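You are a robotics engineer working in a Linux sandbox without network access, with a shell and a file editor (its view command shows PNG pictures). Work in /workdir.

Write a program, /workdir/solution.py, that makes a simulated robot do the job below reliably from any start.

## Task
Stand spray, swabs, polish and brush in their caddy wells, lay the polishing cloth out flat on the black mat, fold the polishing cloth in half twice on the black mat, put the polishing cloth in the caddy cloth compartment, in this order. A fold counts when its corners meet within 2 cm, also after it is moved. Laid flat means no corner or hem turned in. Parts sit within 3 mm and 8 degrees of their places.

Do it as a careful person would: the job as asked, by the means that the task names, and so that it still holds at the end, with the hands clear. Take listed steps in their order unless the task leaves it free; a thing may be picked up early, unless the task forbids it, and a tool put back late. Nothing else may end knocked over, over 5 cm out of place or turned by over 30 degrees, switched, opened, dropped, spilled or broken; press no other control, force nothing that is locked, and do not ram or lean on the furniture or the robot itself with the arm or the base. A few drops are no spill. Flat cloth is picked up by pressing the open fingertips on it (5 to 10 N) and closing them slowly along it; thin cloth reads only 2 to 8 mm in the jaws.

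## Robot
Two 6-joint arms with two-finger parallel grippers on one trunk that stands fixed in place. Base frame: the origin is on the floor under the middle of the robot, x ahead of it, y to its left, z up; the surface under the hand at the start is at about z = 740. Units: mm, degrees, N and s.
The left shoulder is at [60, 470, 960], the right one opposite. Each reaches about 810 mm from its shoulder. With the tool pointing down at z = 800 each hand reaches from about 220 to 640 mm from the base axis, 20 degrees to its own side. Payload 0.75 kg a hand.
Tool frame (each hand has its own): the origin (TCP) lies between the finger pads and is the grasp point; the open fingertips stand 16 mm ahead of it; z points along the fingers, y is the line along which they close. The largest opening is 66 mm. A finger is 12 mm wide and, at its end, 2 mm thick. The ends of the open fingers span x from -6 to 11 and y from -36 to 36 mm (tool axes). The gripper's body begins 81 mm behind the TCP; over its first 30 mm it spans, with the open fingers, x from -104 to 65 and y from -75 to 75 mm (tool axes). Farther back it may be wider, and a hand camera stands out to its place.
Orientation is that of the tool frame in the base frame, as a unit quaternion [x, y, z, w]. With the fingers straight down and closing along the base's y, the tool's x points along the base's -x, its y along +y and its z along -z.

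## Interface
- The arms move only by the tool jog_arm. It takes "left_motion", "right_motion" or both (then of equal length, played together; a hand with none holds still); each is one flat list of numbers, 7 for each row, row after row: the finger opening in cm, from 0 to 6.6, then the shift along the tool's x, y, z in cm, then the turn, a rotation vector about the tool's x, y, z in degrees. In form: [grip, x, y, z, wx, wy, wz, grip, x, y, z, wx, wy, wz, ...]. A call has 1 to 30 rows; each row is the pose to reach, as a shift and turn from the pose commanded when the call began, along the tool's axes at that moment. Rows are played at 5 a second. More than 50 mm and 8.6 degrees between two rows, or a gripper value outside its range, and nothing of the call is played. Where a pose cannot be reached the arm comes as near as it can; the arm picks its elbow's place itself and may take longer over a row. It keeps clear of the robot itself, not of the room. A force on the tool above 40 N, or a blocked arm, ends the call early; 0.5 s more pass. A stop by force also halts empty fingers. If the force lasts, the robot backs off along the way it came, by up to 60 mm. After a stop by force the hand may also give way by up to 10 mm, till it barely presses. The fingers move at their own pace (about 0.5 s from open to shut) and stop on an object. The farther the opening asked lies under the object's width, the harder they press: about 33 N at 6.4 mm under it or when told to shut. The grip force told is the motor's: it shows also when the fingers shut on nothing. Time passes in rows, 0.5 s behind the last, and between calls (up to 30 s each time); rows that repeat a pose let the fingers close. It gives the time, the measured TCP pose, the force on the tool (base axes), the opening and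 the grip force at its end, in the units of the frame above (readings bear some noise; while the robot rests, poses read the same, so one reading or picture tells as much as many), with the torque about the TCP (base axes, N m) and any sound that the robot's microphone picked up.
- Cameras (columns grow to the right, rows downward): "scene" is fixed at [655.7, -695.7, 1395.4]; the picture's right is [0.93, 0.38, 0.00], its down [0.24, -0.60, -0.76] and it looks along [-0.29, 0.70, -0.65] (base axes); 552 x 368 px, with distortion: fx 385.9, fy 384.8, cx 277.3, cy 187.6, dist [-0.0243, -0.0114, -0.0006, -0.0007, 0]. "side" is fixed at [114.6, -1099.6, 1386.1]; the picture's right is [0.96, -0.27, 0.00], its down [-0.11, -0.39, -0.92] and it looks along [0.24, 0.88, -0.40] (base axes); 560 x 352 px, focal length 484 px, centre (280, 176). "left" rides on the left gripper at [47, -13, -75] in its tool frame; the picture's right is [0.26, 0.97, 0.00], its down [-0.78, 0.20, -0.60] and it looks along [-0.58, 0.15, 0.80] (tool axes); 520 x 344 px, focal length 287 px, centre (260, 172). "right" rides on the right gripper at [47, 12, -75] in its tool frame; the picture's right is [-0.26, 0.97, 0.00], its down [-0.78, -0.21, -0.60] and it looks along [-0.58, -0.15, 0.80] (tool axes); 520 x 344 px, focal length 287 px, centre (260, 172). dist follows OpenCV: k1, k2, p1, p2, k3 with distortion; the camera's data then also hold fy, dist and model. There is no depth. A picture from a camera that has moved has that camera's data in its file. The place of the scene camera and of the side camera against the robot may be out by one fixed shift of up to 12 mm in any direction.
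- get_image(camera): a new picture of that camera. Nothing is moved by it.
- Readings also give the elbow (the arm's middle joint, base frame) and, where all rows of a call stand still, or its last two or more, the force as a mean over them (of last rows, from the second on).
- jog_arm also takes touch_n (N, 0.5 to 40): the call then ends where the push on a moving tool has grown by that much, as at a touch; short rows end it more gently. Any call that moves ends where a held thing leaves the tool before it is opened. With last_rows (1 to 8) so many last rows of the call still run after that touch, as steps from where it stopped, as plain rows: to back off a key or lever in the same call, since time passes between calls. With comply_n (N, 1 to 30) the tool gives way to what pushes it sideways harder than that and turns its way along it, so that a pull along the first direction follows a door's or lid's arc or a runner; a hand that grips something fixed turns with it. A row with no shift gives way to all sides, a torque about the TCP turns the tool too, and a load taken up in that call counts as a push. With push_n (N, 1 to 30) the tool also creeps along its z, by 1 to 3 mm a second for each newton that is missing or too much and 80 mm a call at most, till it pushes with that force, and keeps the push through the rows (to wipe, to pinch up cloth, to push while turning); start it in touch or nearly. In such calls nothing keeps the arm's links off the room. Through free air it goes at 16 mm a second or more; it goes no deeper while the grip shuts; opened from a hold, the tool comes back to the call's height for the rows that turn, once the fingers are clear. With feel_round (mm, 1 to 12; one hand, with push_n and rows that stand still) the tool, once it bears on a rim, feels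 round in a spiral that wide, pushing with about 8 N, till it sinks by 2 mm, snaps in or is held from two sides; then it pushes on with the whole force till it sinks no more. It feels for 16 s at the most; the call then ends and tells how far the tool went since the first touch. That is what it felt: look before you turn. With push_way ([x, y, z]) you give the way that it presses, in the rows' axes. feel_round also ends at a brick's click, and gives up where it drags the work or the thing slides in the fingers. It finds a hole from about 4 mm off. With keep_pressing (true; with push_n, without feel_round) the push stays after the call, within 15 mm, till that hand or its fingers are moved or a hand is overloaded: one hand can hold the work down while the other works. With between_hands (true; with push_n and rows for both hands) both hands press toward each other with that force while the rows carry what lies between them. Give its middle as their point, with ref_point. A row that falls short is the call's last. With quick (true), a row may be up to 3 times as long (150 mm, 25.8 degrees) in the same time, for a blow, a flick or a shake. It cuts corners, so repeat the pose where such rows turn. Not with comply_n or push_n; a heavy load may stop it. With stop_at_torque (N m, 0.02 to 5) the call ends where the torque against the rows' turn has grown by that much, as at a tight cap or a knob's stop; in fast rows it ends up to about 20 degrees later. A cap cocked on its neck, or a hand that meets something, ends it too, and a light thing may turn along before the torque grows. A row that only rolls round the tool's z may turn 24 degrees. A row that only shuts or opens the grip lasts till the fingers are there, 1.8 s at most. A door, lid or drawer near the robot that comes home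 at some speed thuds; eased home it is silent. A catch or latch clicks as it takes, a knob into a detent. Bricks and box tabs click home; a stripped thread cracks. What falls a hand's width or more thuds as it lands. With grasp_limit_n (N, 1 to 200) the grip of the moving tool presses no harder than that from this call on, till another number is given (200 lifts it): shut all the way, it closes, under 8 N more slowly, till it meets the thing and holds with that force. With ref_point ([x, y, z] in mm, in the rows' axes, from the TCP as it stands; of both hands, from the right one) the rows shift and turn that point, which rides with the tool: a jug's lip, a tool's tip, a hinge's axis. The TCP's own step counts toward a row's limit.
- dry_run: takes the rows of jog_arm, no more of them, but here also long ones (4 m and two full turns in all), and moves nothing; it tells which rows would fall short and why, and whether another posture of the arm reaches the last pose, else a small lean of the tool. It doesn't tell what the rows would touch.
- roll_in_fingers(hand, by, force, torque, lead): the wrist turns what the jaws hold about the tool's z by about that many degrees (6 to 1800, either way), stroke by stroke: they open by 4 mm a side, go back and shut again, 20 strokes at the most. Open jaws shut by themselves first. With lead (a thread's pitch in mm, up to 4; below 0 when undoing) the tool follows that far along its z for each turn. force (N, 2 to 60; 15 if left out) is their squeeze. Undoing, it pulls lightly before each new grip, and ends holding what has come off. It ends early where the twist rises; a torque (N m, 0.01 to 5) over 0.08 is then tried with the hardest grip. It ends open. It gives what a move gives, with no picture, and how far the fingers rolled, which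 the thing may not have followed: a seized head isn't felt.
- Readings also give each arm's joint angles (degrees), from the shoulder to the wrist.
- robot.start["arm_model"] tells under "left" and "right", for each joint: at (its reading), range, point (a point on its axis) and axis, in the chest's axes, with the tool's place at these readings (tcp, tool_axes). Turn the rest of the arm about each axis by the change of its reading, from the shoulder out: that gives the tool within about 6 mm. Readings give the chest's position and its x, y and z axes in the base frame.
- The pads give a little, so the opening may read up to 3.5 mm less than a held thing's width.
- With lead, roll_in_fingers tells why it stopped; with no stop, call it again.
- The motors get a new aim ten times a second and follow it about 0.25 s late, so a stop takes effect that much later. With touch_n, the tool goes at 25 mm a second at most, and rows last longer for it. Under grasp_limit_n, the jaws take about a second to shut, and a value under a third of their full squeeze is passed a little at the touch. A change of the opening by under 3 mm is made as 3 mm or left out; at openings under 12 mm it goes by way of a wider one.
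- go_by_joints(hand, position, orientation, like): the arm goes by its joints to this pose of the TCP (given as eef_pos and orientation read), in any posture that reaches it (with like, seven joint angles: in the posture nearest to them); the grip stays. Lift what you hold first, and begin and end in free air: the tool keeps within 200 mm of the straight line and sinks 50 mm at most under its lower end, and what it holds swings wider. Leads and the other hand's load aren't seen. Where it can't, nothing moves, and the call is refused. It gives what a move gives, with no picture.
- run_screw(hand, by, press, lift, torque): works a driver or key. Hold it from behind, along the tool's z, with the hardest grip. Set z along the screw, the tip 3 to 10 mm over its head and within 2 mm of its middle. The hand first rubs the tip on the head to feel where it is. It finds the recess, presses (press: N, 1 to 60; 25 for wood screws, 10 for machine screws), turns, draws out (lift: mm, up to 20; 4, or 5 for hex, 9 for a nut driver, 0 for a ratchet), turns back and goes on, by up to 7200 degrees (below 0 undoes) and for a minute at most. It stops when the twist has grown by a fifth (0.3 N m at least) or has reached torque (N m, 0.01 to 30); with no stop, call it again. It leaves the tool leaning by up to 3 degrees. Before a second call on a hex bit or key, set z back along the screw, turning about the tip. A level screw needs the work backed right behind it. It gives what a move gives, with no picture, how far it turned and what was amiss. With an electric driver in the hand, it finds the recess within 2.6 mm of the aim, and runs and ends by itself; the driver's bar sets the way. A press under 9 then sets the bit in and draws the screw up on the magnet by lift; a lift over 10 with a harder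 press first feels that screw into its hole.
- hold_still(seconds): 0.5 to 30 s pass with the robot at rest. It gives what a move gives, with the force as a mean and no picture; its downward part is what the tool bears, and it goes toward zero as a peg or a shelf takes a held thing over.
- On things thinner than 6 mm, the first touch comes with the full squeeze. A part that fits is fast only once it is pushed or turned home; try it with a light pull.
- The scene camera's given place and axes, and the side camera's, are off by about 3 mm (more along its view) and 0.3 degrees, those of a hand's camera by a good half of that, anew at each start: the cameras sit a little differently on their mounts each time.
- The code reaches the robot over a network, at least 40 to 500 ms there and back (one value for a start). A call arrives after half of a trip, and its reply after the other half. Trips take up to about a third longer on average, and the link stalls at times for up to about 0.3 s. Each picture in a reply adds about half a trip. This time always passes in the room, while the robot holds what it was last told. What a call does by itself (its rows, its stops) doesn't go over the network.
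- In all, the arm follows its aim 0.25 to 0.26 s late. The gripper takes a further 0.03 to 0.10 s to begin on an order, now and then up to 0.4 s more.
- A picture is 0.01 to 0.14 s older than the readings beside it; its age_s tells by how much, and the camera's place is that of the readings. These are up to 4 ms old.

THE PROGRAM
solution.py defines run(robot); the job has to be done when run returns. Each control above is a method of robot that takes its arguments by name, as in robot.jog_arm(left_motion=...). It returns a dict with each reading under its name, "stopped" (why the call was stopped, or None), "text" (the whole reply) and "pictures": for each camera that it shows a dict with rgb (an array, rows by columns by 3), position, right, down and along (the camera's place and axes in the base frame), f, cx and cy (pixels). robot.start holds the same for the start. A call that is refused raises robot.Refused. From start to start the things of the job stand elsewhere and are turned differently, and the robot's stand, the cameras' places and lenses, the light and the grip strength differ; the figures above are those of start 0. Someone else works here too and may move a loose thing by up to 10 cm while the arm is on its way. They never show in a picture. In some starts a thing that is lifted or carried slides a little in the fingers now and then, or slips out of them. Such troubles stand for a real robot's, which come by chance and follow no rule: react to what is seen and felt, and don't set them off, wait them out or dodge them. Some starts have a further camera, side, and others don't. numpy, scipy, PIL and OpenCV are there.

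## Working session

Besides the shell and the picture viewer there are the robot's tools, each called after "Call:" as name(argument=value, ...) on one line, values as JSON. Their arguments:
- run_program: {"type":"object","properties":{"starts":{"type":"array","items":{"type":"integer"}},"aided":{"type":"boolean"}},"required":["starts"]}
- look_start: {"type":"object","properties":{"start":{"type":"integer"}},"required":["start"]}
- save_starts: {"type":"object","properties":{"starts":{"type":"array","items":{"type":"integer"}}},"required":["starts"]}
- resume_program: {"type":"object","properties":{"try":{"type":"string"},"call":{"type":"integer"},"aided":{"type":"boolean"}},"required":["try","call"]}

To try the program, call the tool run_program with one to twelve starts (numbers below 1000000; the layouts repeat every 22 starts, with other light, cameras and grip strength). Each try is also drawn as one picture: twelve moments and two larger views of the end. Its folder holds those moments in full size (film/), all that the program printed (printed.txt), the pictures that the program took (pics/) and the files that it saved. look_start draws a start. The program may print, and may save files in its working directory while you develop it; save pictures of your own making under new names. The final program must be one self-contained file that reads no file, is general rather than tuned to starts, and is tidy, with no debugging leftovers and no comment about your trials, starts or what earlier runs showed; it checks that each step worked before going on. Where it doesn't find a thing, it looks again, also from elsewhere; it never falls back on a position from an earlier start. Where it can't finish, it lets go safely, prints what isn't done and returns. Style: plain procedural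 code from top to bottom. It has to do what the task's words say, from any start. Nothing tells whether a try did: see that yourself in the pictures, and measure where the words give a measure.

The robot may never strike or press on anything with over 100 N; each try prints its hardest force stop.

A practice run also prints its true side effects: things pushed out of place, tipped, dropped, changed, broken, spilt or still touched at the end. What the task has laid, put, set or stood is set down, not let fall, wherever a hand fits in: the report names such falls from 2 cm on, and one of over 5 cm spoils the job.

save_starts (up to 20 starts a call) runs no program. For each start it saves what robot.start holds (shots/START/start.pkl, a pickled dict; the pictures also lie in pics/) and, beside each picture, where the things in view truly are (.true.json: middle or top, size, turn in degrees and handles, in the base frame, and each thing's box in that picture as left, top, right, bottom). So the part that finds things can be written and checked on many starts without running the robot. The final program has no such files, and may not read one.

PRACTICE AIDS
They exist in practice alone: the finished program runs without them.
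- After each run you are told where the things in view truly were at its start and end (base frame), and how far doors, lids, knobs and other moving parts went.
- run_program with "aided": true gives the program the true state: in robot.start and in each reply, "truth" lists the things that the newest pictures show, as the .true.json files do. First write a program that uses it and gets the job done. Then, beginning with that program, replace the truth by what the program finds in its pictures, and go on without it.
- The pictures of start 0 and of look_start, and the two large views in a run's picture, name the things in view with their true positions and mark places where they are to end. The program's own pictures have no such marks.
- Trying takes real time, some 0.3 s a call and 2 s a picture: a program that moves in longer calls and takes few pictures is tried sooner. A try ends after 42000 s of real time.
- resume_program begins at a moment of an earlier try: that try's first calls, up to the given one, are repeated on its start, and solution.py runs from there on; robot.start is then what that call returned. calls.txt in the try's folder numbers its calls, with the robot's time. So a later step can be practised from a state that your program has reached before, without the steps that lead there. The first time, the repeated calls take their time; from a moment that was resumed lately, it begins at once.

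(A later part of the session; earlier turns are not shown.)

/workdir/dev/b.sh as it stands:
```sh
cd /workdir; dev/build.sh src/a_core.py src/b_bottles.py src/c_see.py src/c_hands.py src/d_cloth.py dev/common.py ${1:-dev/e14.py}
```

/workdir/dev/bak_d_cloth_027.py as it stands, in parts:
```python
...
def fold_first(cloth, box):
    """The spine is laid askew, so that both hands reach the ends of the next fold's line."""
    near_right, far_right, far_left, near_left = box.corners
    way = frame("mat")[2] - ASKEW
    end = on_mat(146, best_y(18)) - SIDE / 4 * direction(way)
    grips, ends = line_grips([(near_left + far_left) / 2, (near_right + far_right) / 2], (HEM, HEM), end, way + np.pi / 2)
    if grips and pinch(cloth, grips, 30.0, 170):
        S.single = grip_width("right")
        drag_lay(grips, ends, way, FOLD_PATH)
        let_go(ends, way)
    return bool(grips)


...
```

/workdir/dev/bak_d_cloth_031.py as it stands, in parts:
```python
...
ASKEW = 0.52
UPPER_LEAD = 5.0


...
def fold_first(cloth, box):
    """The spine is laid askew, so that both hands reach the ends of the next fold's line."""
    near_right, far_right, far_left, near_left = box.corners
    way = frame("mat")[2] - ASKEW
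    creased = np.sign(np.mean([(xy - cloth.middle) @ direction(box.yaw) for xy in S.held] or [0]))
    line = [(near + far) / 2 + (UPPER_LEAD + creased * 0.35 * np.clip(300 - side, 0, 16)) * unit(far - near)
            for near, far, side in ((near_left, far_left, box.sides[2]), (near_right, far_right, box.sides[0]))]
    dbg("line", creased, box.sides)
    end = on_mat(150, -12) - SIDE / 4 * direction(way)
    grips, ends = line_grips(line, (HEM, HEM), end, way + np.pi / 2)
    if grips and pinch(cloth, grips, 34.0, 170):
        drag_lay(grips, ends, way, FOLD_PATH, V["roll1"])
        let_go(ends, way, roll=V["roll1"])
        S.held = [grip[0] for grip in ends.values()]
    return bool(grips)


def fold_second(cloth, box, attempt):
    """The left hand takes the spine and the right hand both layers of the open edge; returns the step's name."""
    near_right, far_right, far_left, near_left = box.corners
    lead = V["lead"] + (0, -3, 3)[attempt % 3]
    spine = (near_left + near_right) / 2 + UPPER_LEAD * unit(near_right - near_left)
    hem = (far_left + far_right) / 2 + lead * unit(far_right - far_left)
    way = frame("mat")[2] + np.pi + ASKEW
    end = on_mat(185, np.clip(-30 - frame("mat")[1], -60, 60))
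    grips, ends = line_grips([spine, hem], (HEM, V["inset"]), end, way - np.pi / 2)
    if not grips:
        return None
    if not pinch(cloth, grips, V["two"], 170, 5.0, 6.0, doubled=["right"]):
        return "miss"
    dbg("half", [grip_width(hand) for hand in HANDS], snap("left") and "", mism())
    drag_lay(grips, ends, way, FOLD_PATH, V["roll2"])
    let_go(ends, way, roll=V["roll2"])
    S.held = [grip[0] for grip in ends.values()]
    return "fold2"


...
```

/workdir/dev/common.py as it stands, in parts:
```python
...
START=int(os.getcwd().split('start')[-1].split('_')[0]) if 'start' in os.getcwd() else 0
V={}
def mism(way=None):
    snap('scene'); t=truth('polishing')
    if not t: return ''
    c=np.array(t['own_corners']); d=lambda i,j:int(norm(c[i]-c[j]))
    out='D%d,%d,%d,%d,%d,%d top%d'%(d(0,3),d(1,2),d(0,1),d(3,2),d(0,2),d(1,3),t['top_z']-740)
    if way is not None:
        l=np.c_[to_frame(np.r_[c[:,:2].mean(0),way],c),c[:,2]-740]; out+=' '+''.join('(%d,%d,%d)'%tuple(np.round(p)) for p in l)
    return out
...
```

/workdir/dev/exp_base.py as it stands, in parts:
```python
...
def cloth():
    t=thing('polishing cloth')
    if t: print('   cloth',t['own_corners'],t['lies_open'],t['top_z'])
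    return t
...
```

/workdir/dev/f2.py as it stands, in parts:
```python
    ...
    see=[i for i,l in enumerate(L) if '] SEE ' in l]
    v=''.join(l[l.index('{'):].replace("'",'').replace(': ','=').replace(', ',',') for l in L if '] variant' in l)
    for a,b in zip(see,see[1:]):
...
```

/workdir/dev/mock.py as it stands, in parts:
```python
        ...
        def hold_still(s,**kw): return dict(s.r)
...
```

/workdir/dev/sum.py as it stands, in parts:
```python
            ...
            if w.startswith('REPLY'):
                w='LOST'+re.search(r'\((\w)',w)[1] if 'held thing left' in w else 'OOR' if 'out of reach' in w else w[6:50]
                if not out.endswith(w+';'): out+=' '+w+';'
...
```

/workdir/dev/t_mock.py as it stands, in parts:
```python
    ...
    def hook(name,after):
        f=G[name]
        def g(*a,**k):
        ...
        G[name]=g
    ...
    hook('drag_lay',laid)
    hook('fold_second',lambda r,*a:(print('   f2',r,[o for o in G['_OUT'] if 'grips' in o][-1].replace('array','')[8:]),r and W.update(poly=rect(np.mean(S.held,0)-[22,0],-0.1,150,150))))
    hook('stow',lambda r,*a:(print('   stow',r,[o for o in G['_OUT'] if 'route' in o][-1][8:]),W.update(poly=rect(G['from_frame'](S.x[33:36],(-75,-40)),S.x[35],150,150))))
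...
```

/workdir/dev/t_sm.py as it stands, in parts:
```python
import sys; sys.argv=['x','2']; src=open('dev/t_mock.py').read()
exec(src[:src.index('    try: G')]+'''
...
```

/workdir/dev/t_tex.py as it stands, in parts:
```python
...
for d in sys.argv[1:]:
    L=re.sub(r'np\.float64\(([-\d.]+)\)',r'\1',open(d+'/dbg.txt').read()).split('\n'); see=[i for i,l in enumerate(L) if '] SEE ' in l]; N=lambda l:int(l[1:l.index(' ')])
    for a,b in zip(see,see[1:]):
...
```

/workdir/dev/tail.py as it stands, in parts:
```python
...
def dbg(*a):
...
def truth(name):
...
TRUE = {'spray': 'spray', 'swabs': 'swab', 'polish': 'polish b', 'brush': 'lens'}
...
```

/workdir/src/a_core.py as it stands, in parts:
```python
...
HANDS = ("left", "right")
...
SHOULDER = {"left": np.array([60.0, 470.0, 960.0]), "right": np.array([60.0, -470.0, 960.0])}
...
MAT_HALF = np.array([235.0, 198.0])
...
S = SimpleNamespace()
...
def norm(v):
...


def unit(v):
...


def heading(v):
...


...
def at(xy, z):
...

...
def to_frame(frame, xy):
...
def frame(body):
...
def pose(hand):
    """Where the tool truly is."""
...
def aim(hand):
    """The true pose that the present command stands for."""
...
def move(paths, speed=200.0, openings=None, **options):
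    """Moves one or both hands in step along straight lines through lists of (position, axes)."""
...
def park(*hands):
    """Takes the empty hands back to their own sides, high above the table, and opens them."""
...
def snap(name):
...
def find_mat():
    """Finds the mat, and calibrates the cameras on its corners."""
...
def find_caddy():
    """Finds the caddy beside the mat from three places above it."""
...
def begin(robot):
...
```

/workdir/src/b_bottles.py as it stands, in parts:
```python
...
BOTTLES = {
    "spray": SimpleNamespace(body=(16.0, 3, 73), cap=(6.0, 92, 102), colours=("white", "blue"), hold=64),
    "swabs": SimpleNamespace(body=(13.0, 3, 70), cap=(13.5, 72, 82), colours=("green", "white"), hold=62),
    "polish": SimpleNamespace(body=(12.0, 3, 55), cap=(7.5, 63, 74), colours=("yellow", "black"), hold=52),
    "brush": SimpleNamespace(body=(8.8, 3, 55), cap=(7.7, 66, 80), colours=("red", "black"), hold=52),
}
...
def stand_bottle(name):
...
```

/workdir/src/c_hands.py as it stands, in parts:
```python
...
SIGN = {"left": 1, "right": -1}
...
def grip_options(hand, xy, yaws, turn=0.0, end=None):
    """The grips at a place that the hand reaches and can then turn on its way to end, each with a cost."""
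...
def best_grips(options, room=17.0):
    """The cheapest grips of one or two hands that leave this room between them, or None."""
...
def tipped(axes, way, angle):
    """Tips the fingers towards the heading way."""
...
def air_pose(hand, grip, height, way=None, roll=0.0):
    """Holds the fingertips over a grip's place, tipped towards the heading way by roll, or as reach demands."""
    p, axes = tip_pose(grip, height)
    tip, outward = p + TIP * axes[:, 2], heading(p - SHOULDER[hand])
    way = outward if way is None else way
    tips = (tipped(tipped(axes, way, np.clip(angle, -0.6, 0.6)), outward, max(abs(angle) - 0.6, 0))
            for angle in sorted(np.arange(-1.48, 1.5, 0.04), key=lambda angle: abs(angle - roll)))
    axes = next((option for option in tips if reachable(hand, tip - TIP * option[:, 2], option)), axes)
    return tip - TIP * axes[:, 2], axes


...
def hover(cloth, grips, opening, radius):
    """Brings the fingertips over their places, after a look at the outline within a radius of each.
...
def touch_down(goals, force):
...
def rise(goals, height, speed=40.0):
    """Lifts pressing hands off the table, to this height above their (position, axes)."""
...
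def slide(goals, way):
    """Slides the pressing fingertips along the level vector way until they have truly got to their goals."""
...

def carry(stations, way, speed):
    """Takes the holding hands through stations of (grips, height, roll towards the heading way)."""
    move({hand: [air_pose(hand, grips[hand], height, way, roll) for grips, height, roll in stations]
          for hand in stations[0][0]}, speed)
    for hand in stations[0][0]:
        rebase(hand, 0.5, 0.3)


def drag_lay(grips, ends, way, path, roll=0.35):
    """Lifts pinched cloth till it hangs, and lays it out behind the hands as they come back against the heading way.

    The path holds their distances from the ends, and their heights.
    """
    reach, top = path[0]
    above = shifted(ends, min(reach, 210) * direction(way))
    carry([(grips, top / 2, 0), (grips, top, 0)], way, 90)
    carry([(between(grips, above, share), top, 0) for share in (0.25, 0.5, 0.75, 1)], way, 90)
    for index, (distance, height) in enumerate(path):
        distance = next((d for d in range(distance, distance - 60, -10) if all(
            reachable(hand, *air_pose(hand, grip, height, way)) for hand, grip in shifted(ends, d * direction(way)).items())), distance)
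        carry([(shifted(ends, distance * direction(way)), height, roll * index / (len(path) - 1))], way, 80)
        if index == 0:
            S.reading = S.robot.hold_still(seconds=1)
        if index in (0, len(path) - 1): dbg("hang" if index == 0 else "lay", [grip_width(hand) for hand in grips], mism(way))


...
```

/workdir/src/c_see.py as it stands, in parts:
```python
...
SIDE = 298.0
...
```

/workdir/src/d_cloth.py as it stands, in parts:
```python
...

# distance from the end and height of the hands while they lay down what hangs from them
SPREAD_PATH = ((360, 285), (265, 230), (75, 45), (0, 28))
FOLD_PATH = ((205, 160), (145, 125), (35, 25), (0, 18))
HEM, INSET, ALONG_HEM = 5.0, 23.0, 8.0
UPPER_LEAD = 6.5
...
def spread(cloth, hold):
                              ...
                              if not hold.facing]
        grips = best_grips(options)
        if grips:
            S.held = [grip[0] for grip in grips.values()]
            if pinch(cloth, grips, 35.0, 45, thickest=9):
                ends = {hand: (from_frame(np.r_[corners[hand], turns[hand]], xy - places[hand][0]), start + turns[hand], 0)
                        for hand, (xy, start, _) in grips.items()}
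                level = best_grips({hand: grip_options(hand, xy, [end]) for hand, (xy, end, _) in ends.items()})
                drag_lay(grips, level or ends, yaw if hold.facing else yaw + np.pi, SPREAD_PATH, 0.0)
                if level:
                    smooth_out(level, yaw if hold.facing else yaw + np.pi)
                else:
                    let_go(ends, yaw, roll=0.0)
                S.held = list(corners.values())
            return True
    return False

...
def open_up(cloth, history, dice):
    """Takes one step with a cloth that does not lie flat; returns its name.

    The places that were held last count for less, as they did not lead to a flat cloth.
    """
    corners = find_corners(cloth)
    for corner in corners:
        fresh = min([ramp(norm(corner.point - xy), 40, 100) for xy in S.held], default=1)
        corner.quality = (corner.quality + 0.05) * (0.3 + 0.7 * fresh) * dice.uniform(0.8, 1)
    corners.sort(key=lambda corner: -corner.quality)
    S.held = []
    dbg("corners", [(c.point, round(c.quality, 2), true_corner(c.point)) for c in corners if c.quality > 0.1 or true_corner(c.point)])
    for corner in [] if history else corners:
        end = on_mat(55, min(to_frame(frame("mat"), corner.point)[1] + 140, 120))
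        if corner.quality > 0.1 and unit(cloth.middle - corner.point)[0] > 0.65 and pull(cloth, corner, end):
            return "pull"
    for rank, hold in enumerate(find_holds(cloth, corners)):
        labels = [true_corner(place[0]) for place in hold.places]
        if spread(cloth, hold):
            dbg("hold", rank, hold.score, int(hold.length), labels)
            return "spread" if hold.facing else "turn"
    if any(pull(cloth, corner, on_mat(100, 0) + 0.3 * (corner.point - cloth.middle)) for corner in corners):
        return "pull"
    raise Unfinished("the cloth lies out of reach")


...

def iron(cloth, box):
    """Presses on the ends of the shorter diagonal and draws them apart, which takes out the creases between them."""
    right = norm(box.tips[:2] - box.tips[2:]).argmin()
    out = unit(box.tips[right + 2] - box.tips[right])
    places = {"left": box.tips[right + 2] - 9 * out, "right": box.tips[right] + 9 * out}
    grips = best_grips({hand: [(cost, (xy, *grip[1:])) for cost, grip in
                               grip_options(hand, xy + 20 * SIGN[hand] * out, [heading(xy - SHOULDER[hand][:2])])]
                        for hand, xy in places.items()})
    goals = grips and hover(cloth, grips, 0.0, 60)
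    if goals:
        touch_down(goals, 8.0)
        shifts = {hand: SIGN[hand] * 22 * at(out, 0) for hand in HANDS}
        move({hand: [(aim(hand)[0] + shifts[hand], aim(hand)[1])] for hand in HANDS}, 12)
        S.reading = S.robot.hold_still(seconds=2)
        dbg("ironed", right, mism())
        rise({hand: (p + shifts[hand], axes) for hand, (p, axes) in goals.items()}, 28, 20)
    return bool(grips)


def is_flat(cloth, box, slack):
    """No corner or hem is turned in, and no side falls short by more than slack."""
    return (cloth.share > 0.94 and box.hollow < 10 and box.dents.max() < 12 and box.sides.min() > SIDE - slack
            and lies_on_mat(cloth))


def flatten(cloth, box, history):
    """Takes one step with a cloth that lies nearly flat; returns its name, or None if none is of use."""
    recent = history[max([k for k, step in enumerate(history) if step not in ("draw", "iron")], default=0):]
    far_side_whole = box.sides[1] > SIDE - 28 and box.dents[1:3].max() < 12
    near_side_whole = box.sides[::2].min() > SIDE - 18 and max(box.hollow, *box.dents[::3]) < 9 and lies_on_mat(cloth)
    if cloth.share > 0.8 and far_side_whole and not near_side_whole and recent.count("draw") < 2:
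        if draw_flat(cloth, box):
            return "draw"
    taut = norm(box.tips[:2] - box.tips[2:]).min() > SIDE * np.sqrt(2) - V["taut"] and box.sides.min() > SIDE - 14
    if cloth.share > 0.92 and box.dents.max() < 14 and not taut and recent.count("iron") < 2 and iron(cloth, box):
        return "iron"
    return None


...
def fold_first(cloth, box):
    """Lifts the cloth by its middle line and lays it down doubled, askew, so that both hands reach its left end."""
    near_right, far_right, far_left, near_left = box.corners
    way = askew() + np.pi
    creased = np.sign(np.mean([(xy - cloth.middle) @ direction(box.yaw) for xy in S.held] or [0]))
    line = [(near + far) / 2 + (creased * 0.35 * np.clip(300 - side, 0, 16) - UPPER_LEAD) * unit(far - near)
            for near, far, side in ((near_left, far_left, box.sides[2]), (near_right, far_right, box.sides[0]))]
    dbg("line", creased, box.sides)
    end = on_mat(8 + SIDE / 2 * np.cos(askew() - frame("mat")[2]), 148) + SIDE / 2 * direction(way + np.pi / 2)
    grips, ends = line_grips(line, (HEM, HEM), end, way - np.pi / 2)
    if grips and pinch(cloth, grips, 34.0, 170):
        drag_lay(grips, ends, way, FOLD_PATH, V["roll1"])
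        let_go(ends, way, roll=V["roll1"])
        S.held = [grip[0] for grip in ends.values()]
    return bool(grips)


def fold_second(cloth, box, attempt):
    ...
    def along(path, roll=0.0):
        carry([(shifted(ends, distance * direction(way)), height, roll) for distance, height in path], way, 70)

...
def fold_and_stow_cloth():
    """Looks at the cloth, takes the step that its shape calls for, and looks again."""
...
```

Call:
run_program(starts=[23,25,26,28,29,30,32,33,35,37,39,40], aided=true)

```text
start 23: the program ran to its end; ended at 510 s after 371 calls; force stops 0; side effects: none; picture: runs/032_start23/film.png
truly, at the start (base frame, mm): spray bottle middle [348.0, 228.0, 791.0], turned -139.0 degrees; swab tube middle [366.0, 93.0, 781.0], turned 29.0 degrees; polish bottle middle [323.0, 313.0, 777.0], turned 102.0 degrees; lens brush middle [309.0, 403.0, 780.0], turned -59.0 degrees; polishing cloth middle [595.0, -124.0, 753.0], its own corners [[610.0, -9.0, 741.0], [605.0, -108.0, 741.0], [636.0, -265.0, 741.0], [472.0, -119.0, 741.0]], 35% lying open; black mat top [494.0, -73.0, 740.0], turned -94.0 degrees; caddy cloth compartment top [515.0, 232.0, 744.0], turned -94.0 degrees; disc care caddy middle [517.0, 272.0, 753.0], turned -94.0 degrees
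truly, at the end (base frame, mm): spray bottle middle [597.0, 366.0, 795.0], turned -105.0 degrees; swab tube middle [548.0, 370.0, 785.0], turned 76.0 degrees; polish bottle middle [323.0, 313.0, 777.0], turned 102.0 degrees; lens brush middle [309.0, 403.0, 780.0], turned -59.0 degrees; polishing cloth middle [459.0, -71.0, 743.0], its own corners [[298.0, -27.0, 742.0], [512.0, -230.0, 742.0], [524.0, -213.0, 743.0], [312.0, -7.0, 743.0]], 54% lying open; black mat top [494.0, -73.0, 740.0], turned -94.0 degrees; caddy cloth compartment top [515.0, 232.0, 744.0], turned -94.0 degrees; disc care caddy middle [517.0, 272.0, 753.0], turned -94.0 degrees

start 25: the program ran to its end; ended at 776 s after 482 calls; force stops 0; side effects: none; picture: runs/032_start25/film.png
truly, at the start (base frame, mm): spray bottle middle [476.0, 131.0, 791.0], turned -110.0 degrees; swab tube middle [308.0, 480.0, 781.0], turned 131.0 degrees; polish bottle middle [293.0, 324.0, 777.0], turned -52.0 degrees; lens brush middle [290.0, 372.0, 780.0], turned -68.0 degrees; polishing cloth middle [533.0, -57.0, 752.0], its own corners [[483.0, 46.0, 741.0], [538.0, -20.0, 741.0], [672.0, -137.0, 741.0], [425.0, -104.0, 743.0]], 38% lying open; black mat top [498.0, -31.0, 740.0], turned -85.0 degrees; caddy cloth compartment top [474.0, 273.0, 744.0], turned -85.0 degrees; disc care caddy middle [471.0, 312.0, 753.0], turned -85.0 degrees
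truly, at the end (base frame, mm): spray bottle middle [536.0, 418.0, 795.0], turned -72.0 degrees; swab tube middle [308.0, 480.0, 781.0], turned 131.0 degrees; polish bottle middle [293.0, 324.0, 777.0], turned -52.0 degrees; lens brush middle [290.0, 372.0, 780.0], turned -68.0 degrees; polishing cloth middle [383.0, 3.0, 749.0], its own corners [[297.0, -46.0, 753.0], [302.0, -91.0, 741.0], [323.0, -32.0, 741.0], [391.0, -14.0, 747.0]], 29% lying open; black mat top [498.0, -31.0, 740.0], turned -85.0 degrees; caddy cloth compartment top [474.0, 273.0, 744.0], turned -85.0 degrees; disc care caddy middle [471.0, 312.0, 753.0], turned -85.0 degrees

start 26: the program ran to its end; ended at 602 s after 436 calls; force stops 0; side effects: none; picture: runs/032_start26/film.png
truly, at the start (base frame, mm): spray bottle middle [294.0, 294.0, 791.0], turned 152.0 degrees; swab tube middle [308.0, 6.0, 781.0], turned 15.0 degrees; polish bottle middle [260.0, 459.0, 777.0], turned 154.0 degrees; lens brush middle [265.0, 347.0, 780.0], turned -115.0 degrees; polishing cloth middle [503.0, -26.0, 754.0], its own corners [[482.0, 83.0, 741.0], [496.0, -14.0, 742.0], [603.0, -148.0, 741.0], [393.0, -39.0, 743.0]], 34% lying open; black mat top [486.0, -12.0, 740.0], turned -83.0 degrees; caddy cloth compartment top [449.0, 292.0, 744.0], turned -83.0 degrees; disc care caddy middle [444.0, 331.0, 753.0], turned -83.0 degrees
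truly, at the end (base frame, mm): spray bottle middle [294.0, 294.0, 791.0], turned 152.0 degrees; swab tube middle [456.0, 432.0, 785.0], turned 86.0 degrees; polish bottle middle [260.0, 459.0, 777.0], turned 154.0 degrees; lens brush middle [265.0, 347.0, 780.0], turned -115.0 degrees; polishing cloth middle [354.0, 7.0, 748.0], its own corners [[258.0, -39.0, 747.0], [278.0, -97.0, 747.0], [281.0, -10.0, 742.0], [375.0, -3.0, 751.0]], 31% lying open; black mat top [486.0, -12.0, 740.0], turned -83.0 degrees; caddy cloth compartment top [449.0, 292.0, 744.0], turned -83.0 degrees; disc care caddy middle [444.0, 331.0, 753.0], turned -83.0 degrees

start 28: the program ran to its end; ended at 535 s after 434 calls; force stops 0; side effects: none; picture: runs/032_start28/film.png
truly, at the start (base frame, mm): spray bottle middle [367.0, 272.0, 791.0], turned 123.0 degrees; swab tube middle [382.0, -24.0, 781.0], turned 102.0 degrees; polish bottle middle [323.0, 417.0, 777.0], turned 171.0 degrees; lens brush middle [326.0, 362.0, 780.0], turned -81.0 degrees; polishing cloth middle [568.0, -113.0, 754.0], its own corners [[542.0, -11.0, 741.0], [581.0, -83.0, 741.0], [677.0, -224.0, 741.0], [455.0, -142.0, 741.0]], 35% lying open; black mat top [498.0, -100.0, 740.0], turned -94.0 degrees; caddy cloth compartment top [517.0, 205.0, 744.0], turned -94.0 degrees; disc care caddy middle [519.0, 244.0, 753.0], turned -94.0 degrees
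truly, at the end (base frame, mm): spray bottle middle [368.0, 280.0, 791.0], turned 121.0 degrees; swab tube middle [549.0, 342.0, 785.0], turned 155.0 degrees; polish bottle middle [323.0, 417.0, 777.0], turned 171.0 degrees; lens brush middle [326.0, 362.0, 780.0], turned -81.0 degrees; polishing cloth middle [530.0, 217.0, 751.0], its own corners [[469.0, 151.0, 758.0], [466.0, 134.0, 756.0], [475.0, 143.0, 745.0], [458.0, 177.0, 748.0]], 28% lying open; black mat top [498.0, -100.0, 740.0], turned -94.0 degrees; caddy cloth compartment top [517.0, 205.0, 744.0], turned -94.0 degrees; disc care caddy middle [519.0, 244.0, 753.0], turned -94.0 degrees

start 29: the program ran to its end; ended at 582 s after 434 calls; force stops 0; side effects: none; picture: runs/032_start29/film.png
truly, at the start (base frame, mm): spray bottle middle [363.0, 90.0, 791.0], turned 99.0 degrees; swab tube middle [296.0, 154.0, 781.0], turned -126.0 degrees; polish bottle middle [328.0, 336.0, 777.0], turned 17.0 degrees; lens brush middle [328.0, 419.0, 780.0], turned -91.0 degrees; polishing cloth middle [528.0, -193.0, 753.0], its own corners [[525.0, -74.0, 741.0], [539.0, -170.0, 741.0], [633.0, -315.0, 741.0], [415.0, -202.0, 741.0]], 34% lying open; black mat top [487.0, -75.0, 740.0], turned -92.0 degrees; caddy cloth compartment top [498.0, 230.0, 744.0], turned -92.0 degrees; disc care caddy middle [500.0, 270.0, 753.0], turned -92.0 degrees
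truly, at the end (base frame, mm): spray bottle middle [577.0, 366.0, 795.0], turned 147.0 degrees; swab tube middle [529.0, 368.0, 785.0], turned -76.0 degrees; polish bottle middle [328.0, 336.0, 777.0], turned 17.0 degrees; lens brush middle [328.0, 419.0, 780.0], turned -91.0 degrees; polishing cloth middle [365.0, 13.0, 745.0], its own corners [[271.0, -41.0, 750.0], [293.0, -63.0, 747.0], [303.0, -49.0, 741.0], [298.0, -34.0, 748.0]], 29% lying open; black mat top [487.0, -75.0, 740.0], turned -92.0 degrees; caddy cloth compartment top [499.0, 230.0, 744.0], turned -92.0 degrees; disc care caddy middle [500.0, 270.0, 753.0], turned -92.0 degrees

start 30: the program ran to its end; ended at 526 s after 340 calls; force stops 0; side effects: none; picture: runs/032_start30/film.png
truly, at the start (base frame, mm): spray bottle middle [331.0, 79.0, 791.0], turned 134.0 degrees; swab tube middle [369.0, 365.0, 781.0], turned -70.0 degrees; polish bottle middle [374.0, 301.0, 777.0], turned 165.0 degrees; lens brush middle [312.0, 407.0, 780.0], turned -84.0 degrees; polishing cloth middle [509.0, -42.0, 755.0], its own corners [[483.0, 60.0, 743.0], [514.0, -13.0, 741.0], [611.0, -158.0, 741.0], [397.0, -59.0, 743.0]], 33% lying open; black mat top [491.0, -1.0, 740.0], turned -93.0 degrees; caddy cloth compartment top [509.0, 304.0, 744.0], turned -93.0 degrees; disc care caddy middle [512.0, 344.0, 753.0], turned -93.0 degrees
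truly, at the end (base frame, mm): spray bottle middle [593.0, 440.0, 795.0], turned -173.0 degrees; swab tube middle [369.0, 365.0, 781.0], turned -70.0 degrees; polish bottle middle [494.0, 446.0, 781.0], turned -140.0 degrees; lens brush middle [312.0, 407.0, 780.0], turned -84.0 degrees; polishing cloth middle [445.0, -7.0, 743.0], its own corners [[294.0, 66.0, 743.0], [471.0, -172.0, 741.0], [483.0, -159.0, 744.0], [313.0, 84.0, 743.0]], 52% lying open; black mat top [491.0, -1.0, 740.0], turned -93.0 degrees; caddy cloth compartment top [510.0, 304.0, 744.0], turned -94.0 degrees; disc care caddy middle [512.0, 344.0, 753.0], turned -94.0 degrees

start 32: the program ran to its end; ended at 738 s after 569 calls; force stops 0; side effects: none; picture: runs/032_start32/film.png
truly, at the start (base frame, mm): spray bottle middle [405.0, 45.0, 791.0], turned -75.0 degrees; swab tube middle [369.0, -42.0, 781.0], turned -133.0 degrees; polish bottle middle [325.0, 430.0, 777.0], turned -161.0 degrees; lens brush middle [437.0, 420.0, 780.0], turned -86.0 degrees; polishing cloth middle [497.0, -122.0, 755.0], its own corners [[472.0, -15.0, 741.0], [507.0, -93.0, 741.0], [601.0, -238.0, 741.0], [385.0, -130.0, 741.0]], 34% lying open; black mat top [438.0, -108.0, 740.0], turned -96.0 degrees; caddy cloth compartment top [471.0, 196.0, 744.0], turned -96.0 degrees; disc care caddy middle [475.0, 235.0, 753.0], turned -96.0 degrees
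truly, at the end (base frame, mm): spray bottle middle [558.0, 328.0, 795.0], turned -29.0 degrees; swab tube middle [509.0, 333.0, 785.0], turned -80.0 degrees; polish bottle middle [325.0, 430.0, 777.0], turned -161.0 degrees; lens brush middle [437.0, 420.0, 780.0], turned -86.0 degrees; polishing cloth middle [335.0, 48.0, 753.0], its own corners [[343.0, 67.0, 749.0], [285.0, 46.0, 741.0], [249.0, -54.0, 742.0], [268.0, 22.0, 751.0]], 28% lying open; black mat top [438.0, -108.0, 740.0], turned -96.0 degrees; caddy cloth compartment top [470.0, 196.0, 744.0], turned -96.0 degrees; disc care caddy middle [474.0, 235.0, 753.0], turned -96.0 degrees

start 33: the program ran to its end; ended at 666 s after 391 calls; force stops 0; side effects: none; picture: runs/032_start33/film.png
truly, at the start (base frame, mm): spray bottle middle [332.0, 174.0, 791.0], turned 32.0 degrees; swab tube middle [333.0, 430.0, 781.0], turned -113.0 degrees; polish bottle middle [333.0, 301.0, 777.0], turned -166.0 degrees; lens brush middle [298.0, 376.0, 780.0], turned -84.0 degrees; polishing cloth middle [520.0, -191.0, 753.0], its own corners [[526.0, -79.0, 741.0], [533.0, -176.0, 741.0], [574.0, -352.0, 741.0], [392.0, -190.0, 741.0]], 37% lying open; black mat top [471.0, -85.0, 740.0], turned -93.0 degrees; caddy cloth compartment top [489.0, 220.0, 744.0], turned -93.0 degrees; disc care caddy middle [491.0, 260.0, 753.0], turned -93.0 degrees
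truly, at the end (base frame, mm): spray bottle middle [572.0, 355.0, 795.0], turned 77.0 degrees; swab tube middle [333.0, 430.0, 781.0], turned -113.0 degrees; polish bottle middle [333.0, 301.0, 777.0], turned -166.0 degrees; lens brush middle [298.0, 376.0, 780.0], turned -84.0 degrees; polishing cloth middle [339.0, 45.0, 750.0], its own corners [[258.0, -9.0, 753.0], [269.0, -73.0, 744.0], [271.0, 31.0, 741.0], [343.0, 8.0, 751.0]], 31% lying open; black mat top [471.0, -85.0, 740.0], turned -93.0 degrees; caddy cloth compartment top [489.0, 220.0, 744.0], turned -93.0 degrees; disc care caddy middle [491.0, 260.0, 753.0], turned -93.0 degrees

start 35: the program ran to its end; ended at 654 s after 391 calls; force stops 1, the hardest at 48 N; side effects: none; picture: runs/032_start35/film.png
truly, at the start (base frame, mm): spray bottle middle [346.0, 42.0, 791.0], turned -160.0 degrees; swab tube middle [274.0, 399.0, 781.0], turned 40.0 degrees; polish bottle middle [273.0, 318.0, 777.0], turned -141.0 degrees; lens brush middle [314.0, 243.0, 780.0], turned -124.0 degrees; polishing cloth middle [583.0, -101.0, 754.0], its own corners [[564.0, 12.0, 741.0], [594.0, -72.0, 741.0], [689.0, -222.0, 741.0], [468.0, -111.0, 741.0]], 36% lying open; black mat top [480.0, -78.0, 740.0], turned -90.0 degrees; caddy cloth compartment top [482.0, 227.0, 744.0], turned -90.0 degrees; disc care caddy middle [482.0, 267.0, 753.0], turned -90.0 degrees
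truly, at the end (base frame, mm): spray bottle middle [557.0, 365.0, 795.0], turned -104.0 degrees; swab tube middle [274.0, 399.0, 781.0], turned 40.0 degrees; polish bottle middle [273.0, 318.0, 777.0], turned -141.0 degrees; lens brush middle [313.0, 242.0, 780.0], turned -122.0 degrees; polishing cloth middle [363.0, 17.0, 747.0], its own corners [[254.0, -18.0, 751.0], [290.0, -85.0, 748.0], [300.0, 5.0, 741.0], [367.0, 14.0, 752.0]], 32% lying open; black mat top [480.0, -78.0, 740.0], turned -90.0 degrees; caddy cloth compartment top [482.0, 227.0, 744.0], turned -90.0 degrees; disc care caddy middle [482.0, 266.0, 753.0], turned -90.0 degrees

start 37: the program ran to its end; ended at 781 s after 562 calls; force stops 0; side effects: none; picture: runs/032_start37/film.png
truly, at the start (base frame, mm): spray bottle middle [325.0, 218.0, 791.0], turned 66.0 degrees; swab tube middle [335.0, 2.0, 781.0], turned 157.0 degrees; polish bottle middle [280.0, 367.0, 777.0], turned -107.0 degrees; lens brush middle [316.0, 268.0, 780.0], turned -74.0 degrees; polishing cloth middle [505.0, -55.0, 755.0], its own corners [[452.0, 45.0, 741.0], [514.0, -38.0, 741.0], [636.0, -148.0, 741.0], [403.0, -117.0, 741.0]], 33% lying open; black mat top [483.0, -83.0, 740.0], turned -90.0 degrees; caddy cloth compartment top [485.0, 222.0, 744.0], turned -90.0 degrees; disc care caddy middle [485.0, 262.0, 753.0], turned -90.0 degrees
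truly, at the end (base frame, mm): spray bottle middle [560.0, 361.0, 795.0], turned 138.0 degrees; swab tube middle [511.0, 362.0, 785.0], turned -145.0 degrees; polish bottle middle [280.0, 367.0, 777.0], turned -107.0 degrees; lens brush middle [316.0, 268.0, 780.0], turned -74.0 degrees; polishing cloth middle [423.0, -64.0, 744.0], its own corners [[308.0, 96.0, 745.0], [571.0, 66.0, 748.0], [555.0, -177.0, 741.0], [302.0, -144.0, 741.0]], 85% lying open; black mat top [483.0, -83.0, 740.0], turned -90.0 degrees; caddy cloth compartment top [485.0, 222.0, 744.0], turned -90.0 degrees; disc care caddy middle [485.0, 262.0, 753.0], turned -90.0 degrees
)
<run_path>.Unfinished: the cloth is not folded and stowed

start 39: the program ran to its end; ended at 662 s after 516 calls; force stops 0; side effects: none; picture: runs/032_start39/film.png
truly, at the start (base frame, mm): spray bottle middle [335.0, 394.0, 791.0], turned -92.0 degrees; swab tube middle [291.0, 144.0, 781.0], turned 20.0 degrees; polish bottle middle [377.0, 21.0, 777.0], turned -98.0 degrees; lens brush middle [301.0, 232.0, 780.0], turned -96.0 degrees; polishing cloth middle [498.0, -131.0, 754.0], its own corners [[500.0, -20.0, 741.0], [517.0, -117.0, 741.0], [577.0, -278.0, 741.0], [370.0, -124.0, 741.0]], 38% lying open; black mat top [475.0, -112.0, 740.0], turned -93.0 degrees; caddy cloth compartment top [493.0, 193.0, 744.0], turned -93.0 degrees; disc care caddy middle [496.0, 232.0, 753.0], turned -93.0 degrees
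truly, at the end (base frame, mm): spray bottle middle [335.0, 394.0, 791.0], turned -92.0 degrees; swab tube middle [526.0, 331.0, 785.0], turned 72.0 degrees; polish bottle middle [479.0, 333.0, 781.0], turned -47.0 degrees; lens brush middle [301.0, 232.0, 780.0], turned -96.0 degrees; polishing cloth middle [502.0, 198.0, 751.0], its own corners [[435.0, 136.0, 749.0], [429.0, 113.0, 747.0], [448.0, 111.0, 745.0], [422.0, 172.0, 749.0]], 29% lying open; black mat top [475.0, -112.0, 740.0], turned -93.0 degrees; caddy cloth compartment top [494.0, 193.0, 744.0], turned -93.0 degrees; disc care caddy middle [496.0, 232.0, 753.0], turned -93.0 degrees

start 40: the program ran to its end; ended at 608 s after 386 calls; force stops 0; side effects: none; picture: runs/032_start40/film.png
truly, at the start (base frame, mm): spray bottle middle [337.0, 455.0, 791.0], turned 153.0 degrees; swab tube middle [315.0, 227.0, 781.0], turned 14.0 degrees; polish bottle middle [321.0, -3.0, 777.0], turned -7.0 degrees; lens brush middle [319.0, 308.0, 780.0], turned -78.0 degrees; polishing cloth middle [571.0, -34.0, 754.0], its own corners [[547.0, 79.0, 741.0], [579.0, -8.0, 741.0], [673.0, -156.0, 741.0], [459.0, -45.0, 744.0]], 36% lying open; black mat top [486.0, -63.0, 740.0], turned -90.0 degrees; caddy cloth compartment top [488.0, 243.0, 744.0], turned -90.0 degrees; disc care caddy middle [488.0, 282.0, 753.0], turned -90.0 degrees
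truly, at the end (base frame, mm): spray bottle middle [337.0, 455.0, 791.0], turned 153.0 degrees; swab tube middle [513.0, 382.0, 785.0], turned 56.0 degrees; polish bottle middle [466.0, 383.0, 781.0], turned 53.0 degrees; lens brush middle [319.0, 308.0, 780.0], turned -78.0 degrees; polishing cloth middle [443.0, -69.0, 743.0], its own corners [[286.0, -16.0, 741.0], [494.0, -227.0, 741.0], [483.0, -221.0, 751.0], [299.0, 8.0, 744.0]], 52% lying open; black mat top [486.0, -63.0, 740.0], turned -90.0 degrees; caddy cloth compartment top [488.0, 243.0, 744.0], turned -90.0 degrees; disc care caddy middle [488.0, 282.0, 753.0], turned -90.0 degrees
```

```bash
cd /workdir && cat > dev/g2.py <<'E'
"""g2.py kinds rundirs: lines from the last flat state on"""
import re,sys
kinds=sys.argv[1].split()
for f in sorted(sys.argv[2:],key=lambda d:(d.split('_')[0],int(d.split('start')[-1].split('_')[0]))):
    L=re.sub(r'np\.float64\(([-\d.]+)\)',r'\1',open(f+'/dbg.txt').read()).replace('array','').replace("'",'').split('\n')
    v=''.join(l[l.index('{'):].replace(': ','=').replace(', ',',') for l in L if '] variant' in l)
    a=next((i for i,l in enumerate(L) if 'SEE fold1' in l),len(L)); out='== '+f.split('start')[-1]+' '+v
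    for l in L[a:]:
        if '] ' not in l: continue
        w=re.sub(r' +',' ',l[l.index(']')+2:].strip().split('|')[0]).replace(', ',',')
        if w.startswith('SEE'): out+='\n '+l[1:l.index(' ')]+' '+(w[4:] if 'SEE' in kinds else w.split()[1]+' '+w[w.index(' D')+1:])
        elif w.startswith('REPLY'):
            w='LOST'+re.search(r'\((\w)',w)[1] if 'held thing left' in w else 'OOR' if 'out of reach' in w else w[6:50]
            if not out.endswith(w+';'): out+=' '+w+';'
        elif w.split()[0] in kinds: out+=' '+re.sub(r' D[\d,]+ top\d+','',w)+';'
    print(out)
E
python3 dev/g2.py 'shut scooped hang back lay' runs/032_* | cut -c1-520
```

```text
== 23 {depth=30,tip=0.1,force=3,roll2=0.4,from=-10}
 371 fold1 D24,20,294,295,292,299 top18 (-146,-14,2)(149,-8,2)(146,12,3)(-150,10,3) 
== 25 {depth=30,tip=0.06,force=6,roll2=0,from=-10}
 387 fold1 D25,10,296,297,291,302 top19 (-145,-16,3)(151,9,1)(146,0,2)(-152,8,3)  shut [7.8,1.9] [7,6]; scooped [7.8,1.9] (-126,-21,37)(139,12,1)(135,2,2)(-147,7,28); hang [7.4,1.6] (-67,-78,310)(-69,-46,15)(-53,-9,11)(-79,-19,242); back (113,-80,144)(-41,-45,1)(-15,4,1)(115,-26,76); lay (-4,-16,53)(-37,-46,1)(-18,9,1)(47,41,7);
 451 fold2 D96,61,48,72,31,117 top31 (-28,-2,20)(-24,-47,1)(-8,13,1)(60,35,8) 
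 482 fold2s D99,62,46,70,31,117 top29 (-31,-4,13)(-20,-48,1)(-7,13,1)(58,39,7) 
== 26 {depth=30,tip=0.16,force=3,roll2=-0.4,from=8}
 344 fold1 D22,16,296,297,297,297 top13 (-148,-13,3)(149,-7,1)(148,10,5)(-149,10,3)  shut [8.1,7.3] [5,-2]; scooped [8.0,1.6] (-125,-10,33)(138,-11,1)(137,6,5)(-150,15,42); hang [8.1,1.6] (-58,-74,306)(-82,-52,13)(-34,18,8)(-68,12,213); back (121,-74,138)(-34,-41,6)(-16,43,2)(126,1,50); lay (5,11,43)(-26,-45,6)(-29,42,1)(61,57,11);
 406 fold2 D121,87,60,94,37,134 top30 (-37,-14,8)(-1,-63,6)(-25,21,2)(62,56,11) 
 436 fold2s D122,87,61,94,37,135 top30 (-37,-14,7)(0,-63,7)(-25,20,2)(62,57,11) 
== 28 {depth=30,tip=0.06,force=6,roll2=0.4,from=8}
 302 fold1 D22,20,298,296,292,303 top14 (-146,-13,3)(152,-8,1)(145,11,4)(-151,9,2)  shut [3.2,1.8] [6,16]; scooped [2.8,1.8] (-132,-18,33)(134,-3,1)(128,16,4)(-131,5,31); hang [2.4,1.8] (-68,-78,306)(-84,-23,17)(-55,6,20)(-66,-54,302); back (108,-75,141)(-34,-15,9)(-17,-1,1)(111,-51,136); lay (-6,-5,47)(-30,-18,8)(-14,-2,1)(-1,19,45);
 366 fold2 D29,23,26,32,17,47 top28 (6,0,18)(-7,-21,9)(6,-4,1)(-4,26,8) 
 396 fold2s D27,24,24,29,16,44 top22 (6,-2,17)(-9,-20,9)(5,-2,1)(-2,24,12)  shut [8.0]; lay 2.80;
 434 stow D29,16,17,38,16,44 top29 (2,0,18)(0,-17,16)(9,-8,5)(-11,25,8) 
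== 29 {depth=30,tip=0.16,force=3,roll2=0,from=-10}
 339 fold1 D19,20,294,294,296,294 top20 (-148,-11,3)(147,-9,1)(148,11,4)(-147,9,3)  shut [2.5,4.3] [5,9]; scooped [2.5,1.8] (-129,-9,27)(129,-10,1)(130,10,5)(-130,9,28); hang [2.5,1.8] (-66,-72,299)(-80,-29,10)(-62,-10,12)(-65,-55,301); back (113,-75,134)(-37,-39,6)(-26,-25,1)(113,-57,136); lay (-10,-25,40)(-34,-44,6)(-25,-29,1)(-11,-8,42);
 403 fold2 D31,18,31,17,33,31 top24 (-21,3,9)(3,-17,6)(11,-1,1)(8,14,10) 
 434 fold2s D27,18,31,17,34,29 top21 (-21,3,10)(4,-16,7)(12,-1,1)(5,13,8) 
== 30 {depth=30,tip=0.1,force=6,roll2=-0.4,from=-10}
 340 fold1 D26,17,296,296,293,300 top15 (-147,-13,3)(150,-8,1)(147,9,4)(-150,13,3) 
== 32 {depth=30,tip=0.16,force=3,roll2=0.4,from=8}
 477 fold1 D24,19,294,293,290,298 top22 (-145,-12,1)(149,-10,1)(145,9,3)(-149,12,3)  shut [4.7,3.1] [5,11]; scooped [2.3,1.2] (-146,-2,1)(138,-13,1)(134,7,3)(-127,8,27); hang [2.3,1.2] (-123,95,189)(-35,59,1)(-60,-27,5)(-60,-61,302); back (60,72,12)(-19,56,1)(-27,-42,3)(117,-64,134); lay (45,91,8)(-18,57,1)(-22,-45,2)(3,27,38);
 539 fold2 D87,101,73,78,153,25 top47 (39,65,9)(-19,20,1)(-5,-81,2)(-14,-4,10) 
 569 fold2s D87,106,62,78,153,31 top46 (35,65,9)(-11,23,1)(-7,-83,2)(-18,-5,11) 
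== 33 {depth=30,tip=0.1,force=6,roll2=0,from=8}
 298 fold1 D25,18,294,296,291,300 top18 (-145,-12,1)(149,-9,1)(146,9,3)(-151,12,3)  shut [7.1,1.9] [5,10]; scooped [2.4,1.7] (-126,-5,37)(134,-13,1)(132,5,3)(-140,12,30); hang [2.4,1.9] (-66,-67,310)(-73,-52,18)(-36,60,1)(-60,-23,227); back (113,-65,143)(-42,-57,4)(-30,47,1)(120,-24,61); lay (-12,12,48)(-20,-56,4)(-34,46,1)(44,42,14);
 361 fold2 D86,103,65,80,41,110 top30 (-25,6,12)(-25,-59,4)(-11,43,1)(61,9,12) 
 391 fold2s D86,104,65,76,43,109 top29 (-27,5,13)(-25,-59,4)(-8,43,1)(60,11,11) 
== 35 {depth=30,tip=0.06,force=3,roll2=-0.4,from=-10}
 297 fold1 D23,18,296,295,291,301 top19 (-146,-13,3)(151,-7,1)(145,10,4)(-150,10,2)  shut [3.1,2.3] [3,7]; scooped [3.1,2.3] (-130,-15,42)(133,-5,1)(129,12,4)(-132,8,30); hang [2.9,2.2] (-60,-79,305)(-83,-54,15)(-31,29,14)(-67,7,229); back (120,-77,138)(-41,-52,8)(-23,35,2)(112,9,61); lay (-1,-5,39)(-32,-54,8)(-28,36,2)(42,51,20);
 360 fold2 D115,90,72,69,51,125 top29 (-44,-14,15)(9,-64,8)(-13,23,1)(49,55,12)  stopped in row 2 (left hand): the force on t;
 391 fold2s D117,90,76,68,52,125 top28 (-47,-14,11)(11,-64,8)(-12,23,1)(48,55,12) 
== 37 {depth=18,tip=0.12,force=6,roll2=0.4,from=-10}
 329 fold1 D25,17,293,293,289,299 top22 (-144,-15,4)(149,-5,1)(144,11,4)(-149,10,3)  shut [0.0,7.0] [7,8]; scooped [0.0,1.9] (-132,-14,29)(142,-9,1)(137,7,4)(-146,16,32);
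 372 miss D29,17,284,289,280,295 top22  shut [4.1,3.0]; hang [3.7,2.2] (21,104,277)(-37,-41,61)(10,-177,295)(6,114,294); lay [3.7,2.2] (-40,113,7)(99,-45,2)(-28,-182,33)(-31,115,29);
 422 spread D23,190,210,289,293,195 top33  shut [7.4,4.4]; hang [4.4,2.2] (3,-115,283)(-11,44,84)(6,170,272)(2,-100,289); lay [4.4,2.2] (-50,-116,31)(142,51,1)(-42,166,18)(-51,-101,37);
 473 turn D17,217,259,287,304,248 top31  shut [4.4,4.8]; hang [2.2,4.8] (13,-108,31)(3,-104,272)(11,107,286)(-27,105,35); lay [2.2,4.8] (120,-119,13)(-119,-102,18)(-116,103,27)(115,119,1);
 524 turn D234,229,203,199,308,305 top32  shut [2.6,3.0]; hang [2.2,2.6] (-8,116,269)(15,124,51)(-1,-125,35)(-6,-116,279); lay [2.2,2.2] (-120,122,19)(117,127,8)(128,-114,1)(-125,-135,14);
== 39 {depth=42,tip=0.08,force=3,roll2=0,from=8}
 384 fold1 D23,23,296,294,294,299 top12 (-147,-13,2)(150,-10,2)(146,13,3)(-149,10,3)  shut [9.0,5.1] [6,13]; scooped [8.7,2.1] (-119,-15,29)(131,-10,2)(128,13,3)(-140,12,41); hang [8.4,2.1] (-64,-75,302)(-71,-51,29)(-61,-40,41)(-84,-46,311); back (114,-76,134)(-19,-56,3)(3,-55,1)(103,-43,147); lay (27,-46,42)(-18,-57,3)(4,-55,1)(14,-16,53);
 448 fold2 D39,23,25,45,15,43 top25 (9,-5,15)(-12,-13,3)(11,-11,1)(-8,30,6) 
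 478 fold2s D39,23,18,48,13,45 top23 (5,-5,10)(-10,-14,3)(13,-12,1)(-9,31,5)  shut [2.1]; lay 2.10;
 516 stow D38,19,23,66,28,59 top24 (1,3,9)(-3,-20,7)(16,-21,5)(-14,38,9) 
== 40 {depth=42,tip=0.08,force=6,roll2=-0.4,from=8}
 386 fold1 D27,16,296,293,284,305 top12 (-143,-12,1)(153,1,1)(141,-3,11)(-152,14,4) 
```

```bash
cd /workdir && cp src/c_hands.py dev/bak_c_hands_032.py && cp src/d_cloth.py dev/bak_d_cloth_032.py && cp dev/bak_c_hands_031.py src/c_hands.py && cp dev/bak_d_cloth_031.py src/d_cloth.py
python3 - <<'E'
p='src/c_hands.py'; s=open(p).read()
s=s.replace('''    tips = (tipped(tipped(axes, way, np.clip(angle, -0.6, 0.6)), outward, max(abs(angle) - 0.6, 0))
            for angle''','''    limits = -0.6, max(0.6, roll + 0.1)
    tips = (tipped(tipped(axes, way, np.clip(angle, *limits)), outward, abs(angle - np.clip(angle, *limits)))
            for angle''')
s=s.replace('''def carry(''','''def slide(goals, ways):
    """Slides the pressing fingertips along level ways until they have truly got to their (position, axes)."""
    for _ in range(6):
        gaps = {hand: max((p - pose(hand)[0]) @ ways[hand], 0) for hand, (p, _) in goals.items()}
        if max(gaps.values()) < 1.2:
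            break
        move({hand: [(aim(hand)[0] + gap * ways[hand], aim(hand)[1])] for hand, gap in gaps.items()}, 15)


def carry(''')
s=s.replace("def drag_lay(grips, ends, way, path, roll=0.35):","def drag_lay(grips, ends, way, path):").replace("The path holds their distances from the ends, and their heights.","The path holds their distances from the ends, their heights and their rolls.")
s=s.replace("reach, top = path[0]","reach, top, _ = path[0]").replace("for index, (distance, height) in enumerate(path):","for index, (distance, height, roll) in enumerate(path):").replace("height, roll * index / (len(path) - 1))","height, roll)")
open(p,'w').write(s)
p='src/d_cloth.py'; s=open(p).read()
s=s.replace('''# distance from the end and height of the hands while they lay down what hangs from them
SPREAD_PATH = ((360, 285), (265, 230), (75, 45), (0, 28))
FOLD_PATH = ((205, 160), (145, 125), (35, 25), (0, 18))''','''# distance from the end, height and roll of the hands while they lay down what hangs from them
SPREAD_PATH = ((360, 285, 0), (265, 230, 0), (75, 45, 0), (0, 28, 0))
FOLD_PATH = ((205, 160, 0), (145, 125, 0.2), (35, 25, 0.4), (0, 18, 0.6))''')
s=s.replace("SPREAD_PATH, 0.0)","SPREAD_PATH)").replace("UPPER_LEAD = 5.0\n","")
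s=s.replace("(UPPER_LEAD + creased * 0.35 * np.clip(300 - side, 0, 16))","creased * 0.35 * np.clip(296 - side, 0, 12)")
s=s.replace('FOLD_PATH, V["roll1"])','FOLD_PATH)').replace('roll=V["roll1"]','roll=0.6')
s=s.replace("(near_left + near_right) / 2 + UPPER_LEAD * unit(near_right - near_left)","(near_left + near_right) / 2")
s=s.replace('drag_lay(grips, ends, way, FOLD_PATH, V["roll2"])','drag_lay(grips, ends, way, ((190, 150, V["early"]), (145, 115, V["early"]), (90, 68, min(V["early"], 0.9)), (35, 25, 0.5), (0, 18, 0.5)))')
a=s.index("def iron("); b=s.index("def is_flat(")
s=s[:a]+'''def iron(cloth, box, stretch):
    """Presses on the ends of the shorter diagonal and draws them apart.

    With stretch this takes out the creases between them; without, it only pulls the cloth square.
    """
    diagonals = norm(box.tips[:2] - box.tips[2:])
    right = diagonals.argmin()
    out = unit(box.tips[right + 2] - box.tips[right])
    places = {"left": box.tips[right + 2] - 9 * out, "right": box.tips[right] + 9 * out}
    grips = best_grips({hand: [(cost, (xy, *grip[1:])) for cost, grip in
                               grip_options(hand, xy + 20 * SIGN[hand] * out, [heading(xy - SHOULDER[hand][:2])])]
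                        for hand, xy in places.items()})
    goals = grips and hover(cloth, grips, 0.0, 60)
    if goals:
        touch_down(goals, 8.0 if stretch else 4.0)
        ways = {hand: SIGN[hand] * at(out, 0) for hand in HANDS}
        distance = 22 if stretch else np.ptp(diagonals) / 4 + V["more"]
        if stretch:
            move({hand: [(aim(hand)[0] + distance * ways[hand], aim(hand)[1])] for hand in HANDS}, 12)
        else:
            slide({hand: (pose(hand)[0] + distance * ways[hand], None) for hand in HANDS}, ways)
        S.reading = S.robot.hold_still(seconds=2)
        dbg("ironed", right, mism())
        rise({hand: (p + distance * ways[hand], axes) for hand, (p, axes) in goals.items()}, 28, 20)
    return bool(grips)


'''+s[b:]
a=s.index("    taut = norm(box.tips[:2]"); b=s.index("        return \"iron\"")
s=s[:a]+'''    diagonals, ironed = norm(box.tips[:2] - box.tips[2:]), recent.count("iron")
    slack = box.sides.min() < SIDE - 14 or (not ironed and diagonals.min() < SIDE * np.sqrt(2) - 12)
    needed = slack or np.ptp(diagonals) > 10
    if cloth.share > 0.92 and box.dents.max() < 14 and needed and ironed < 3 and iron(cloth, box, slack and ironed < 2):
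'''+s[b:]
open(p,'w').write(s)
p='dev/t_mock.py'; s=open(p).read()
a=s.index("    hook('fold_second'"); b=s.index("\n",a)
open(p,'w').write(s[:a]+s[b+1:])
E
cat > dev/e14.py <<'E'
STARTS=[23,25,26,28,29,30,32,33,35,37,39,40]
def variant(k):
    V.update(steps=11,roll2=0.5,two=[60.0,60.0,36.0][k%3],inset=11.0,lead=[0,-2.5][k//3%2],early=[0.7,1.15][k%2],more=[1.5,3][k//6])
    V['stop']=lambda h,c,b: h[-1:]==['fold2'] and not (c.share<0.29 and b.dents.max()<20) or h[-1:]==['miss'] and not (0.44<c.share<0.56 and b.depth<158 and 280<b.width<318)
    dbg('variant',{k:V[k] for k in ('two','lead','early','more')})
def run(robot):
    begin(robot); variant(STARTS.index(START))
    park(*HANDS); find_mat(); find_caddy(); snap('scene')
    near={n:truth(TRUE[n]) and (np.abs(to_frame(frame('mat'),truth(TRUE[n])['centre']))<MAT_HALF+45).all() for n in BOTTLES}
    for n in BOTTLES:
        if near[n]: stand_bottle(n)
    fold_and_stow_cloth()
E
sh dev/b.sh; python3 dev/t_mock.py 23 25 26 28 30 32 39 2>&1 | cut -c1-220 | grep -v "draw\|pull\|laid\|calls" | head -60
```

```text
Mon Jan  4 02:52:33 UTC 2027
== 23
   stow True  route [ -69.3 -262.6  -60.   -40.    63.    29. ] [29.7 40.4  5.2]
== 25
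   stow True  route [ -69.8 -304.8  -70.   -40.    63.    29. ] [29.8 43.3  3.9]
== 26
   stow True  route [ -69.5 -324.   -70.   -40.    63.    29. ] [29.9 43.6  4.1]
== 28
   stow True  route [ -69.6 -245.9  -60.   -40.    63.    29. ] [30.  39.9  5. ]
== 30
  EXC Unfinished('the cloth is not folded and stowed') [37, 1697, 1661]
== 32
   stow True  route [ -50.8 -246.3  -50.   -40.    63.    29. ] [29.9 41.8  8.4]
== 39
   stow True  route [ -69.5 -246.3  -60.   -40.    63.    29. ] [29.7 39.9  5. ]
```

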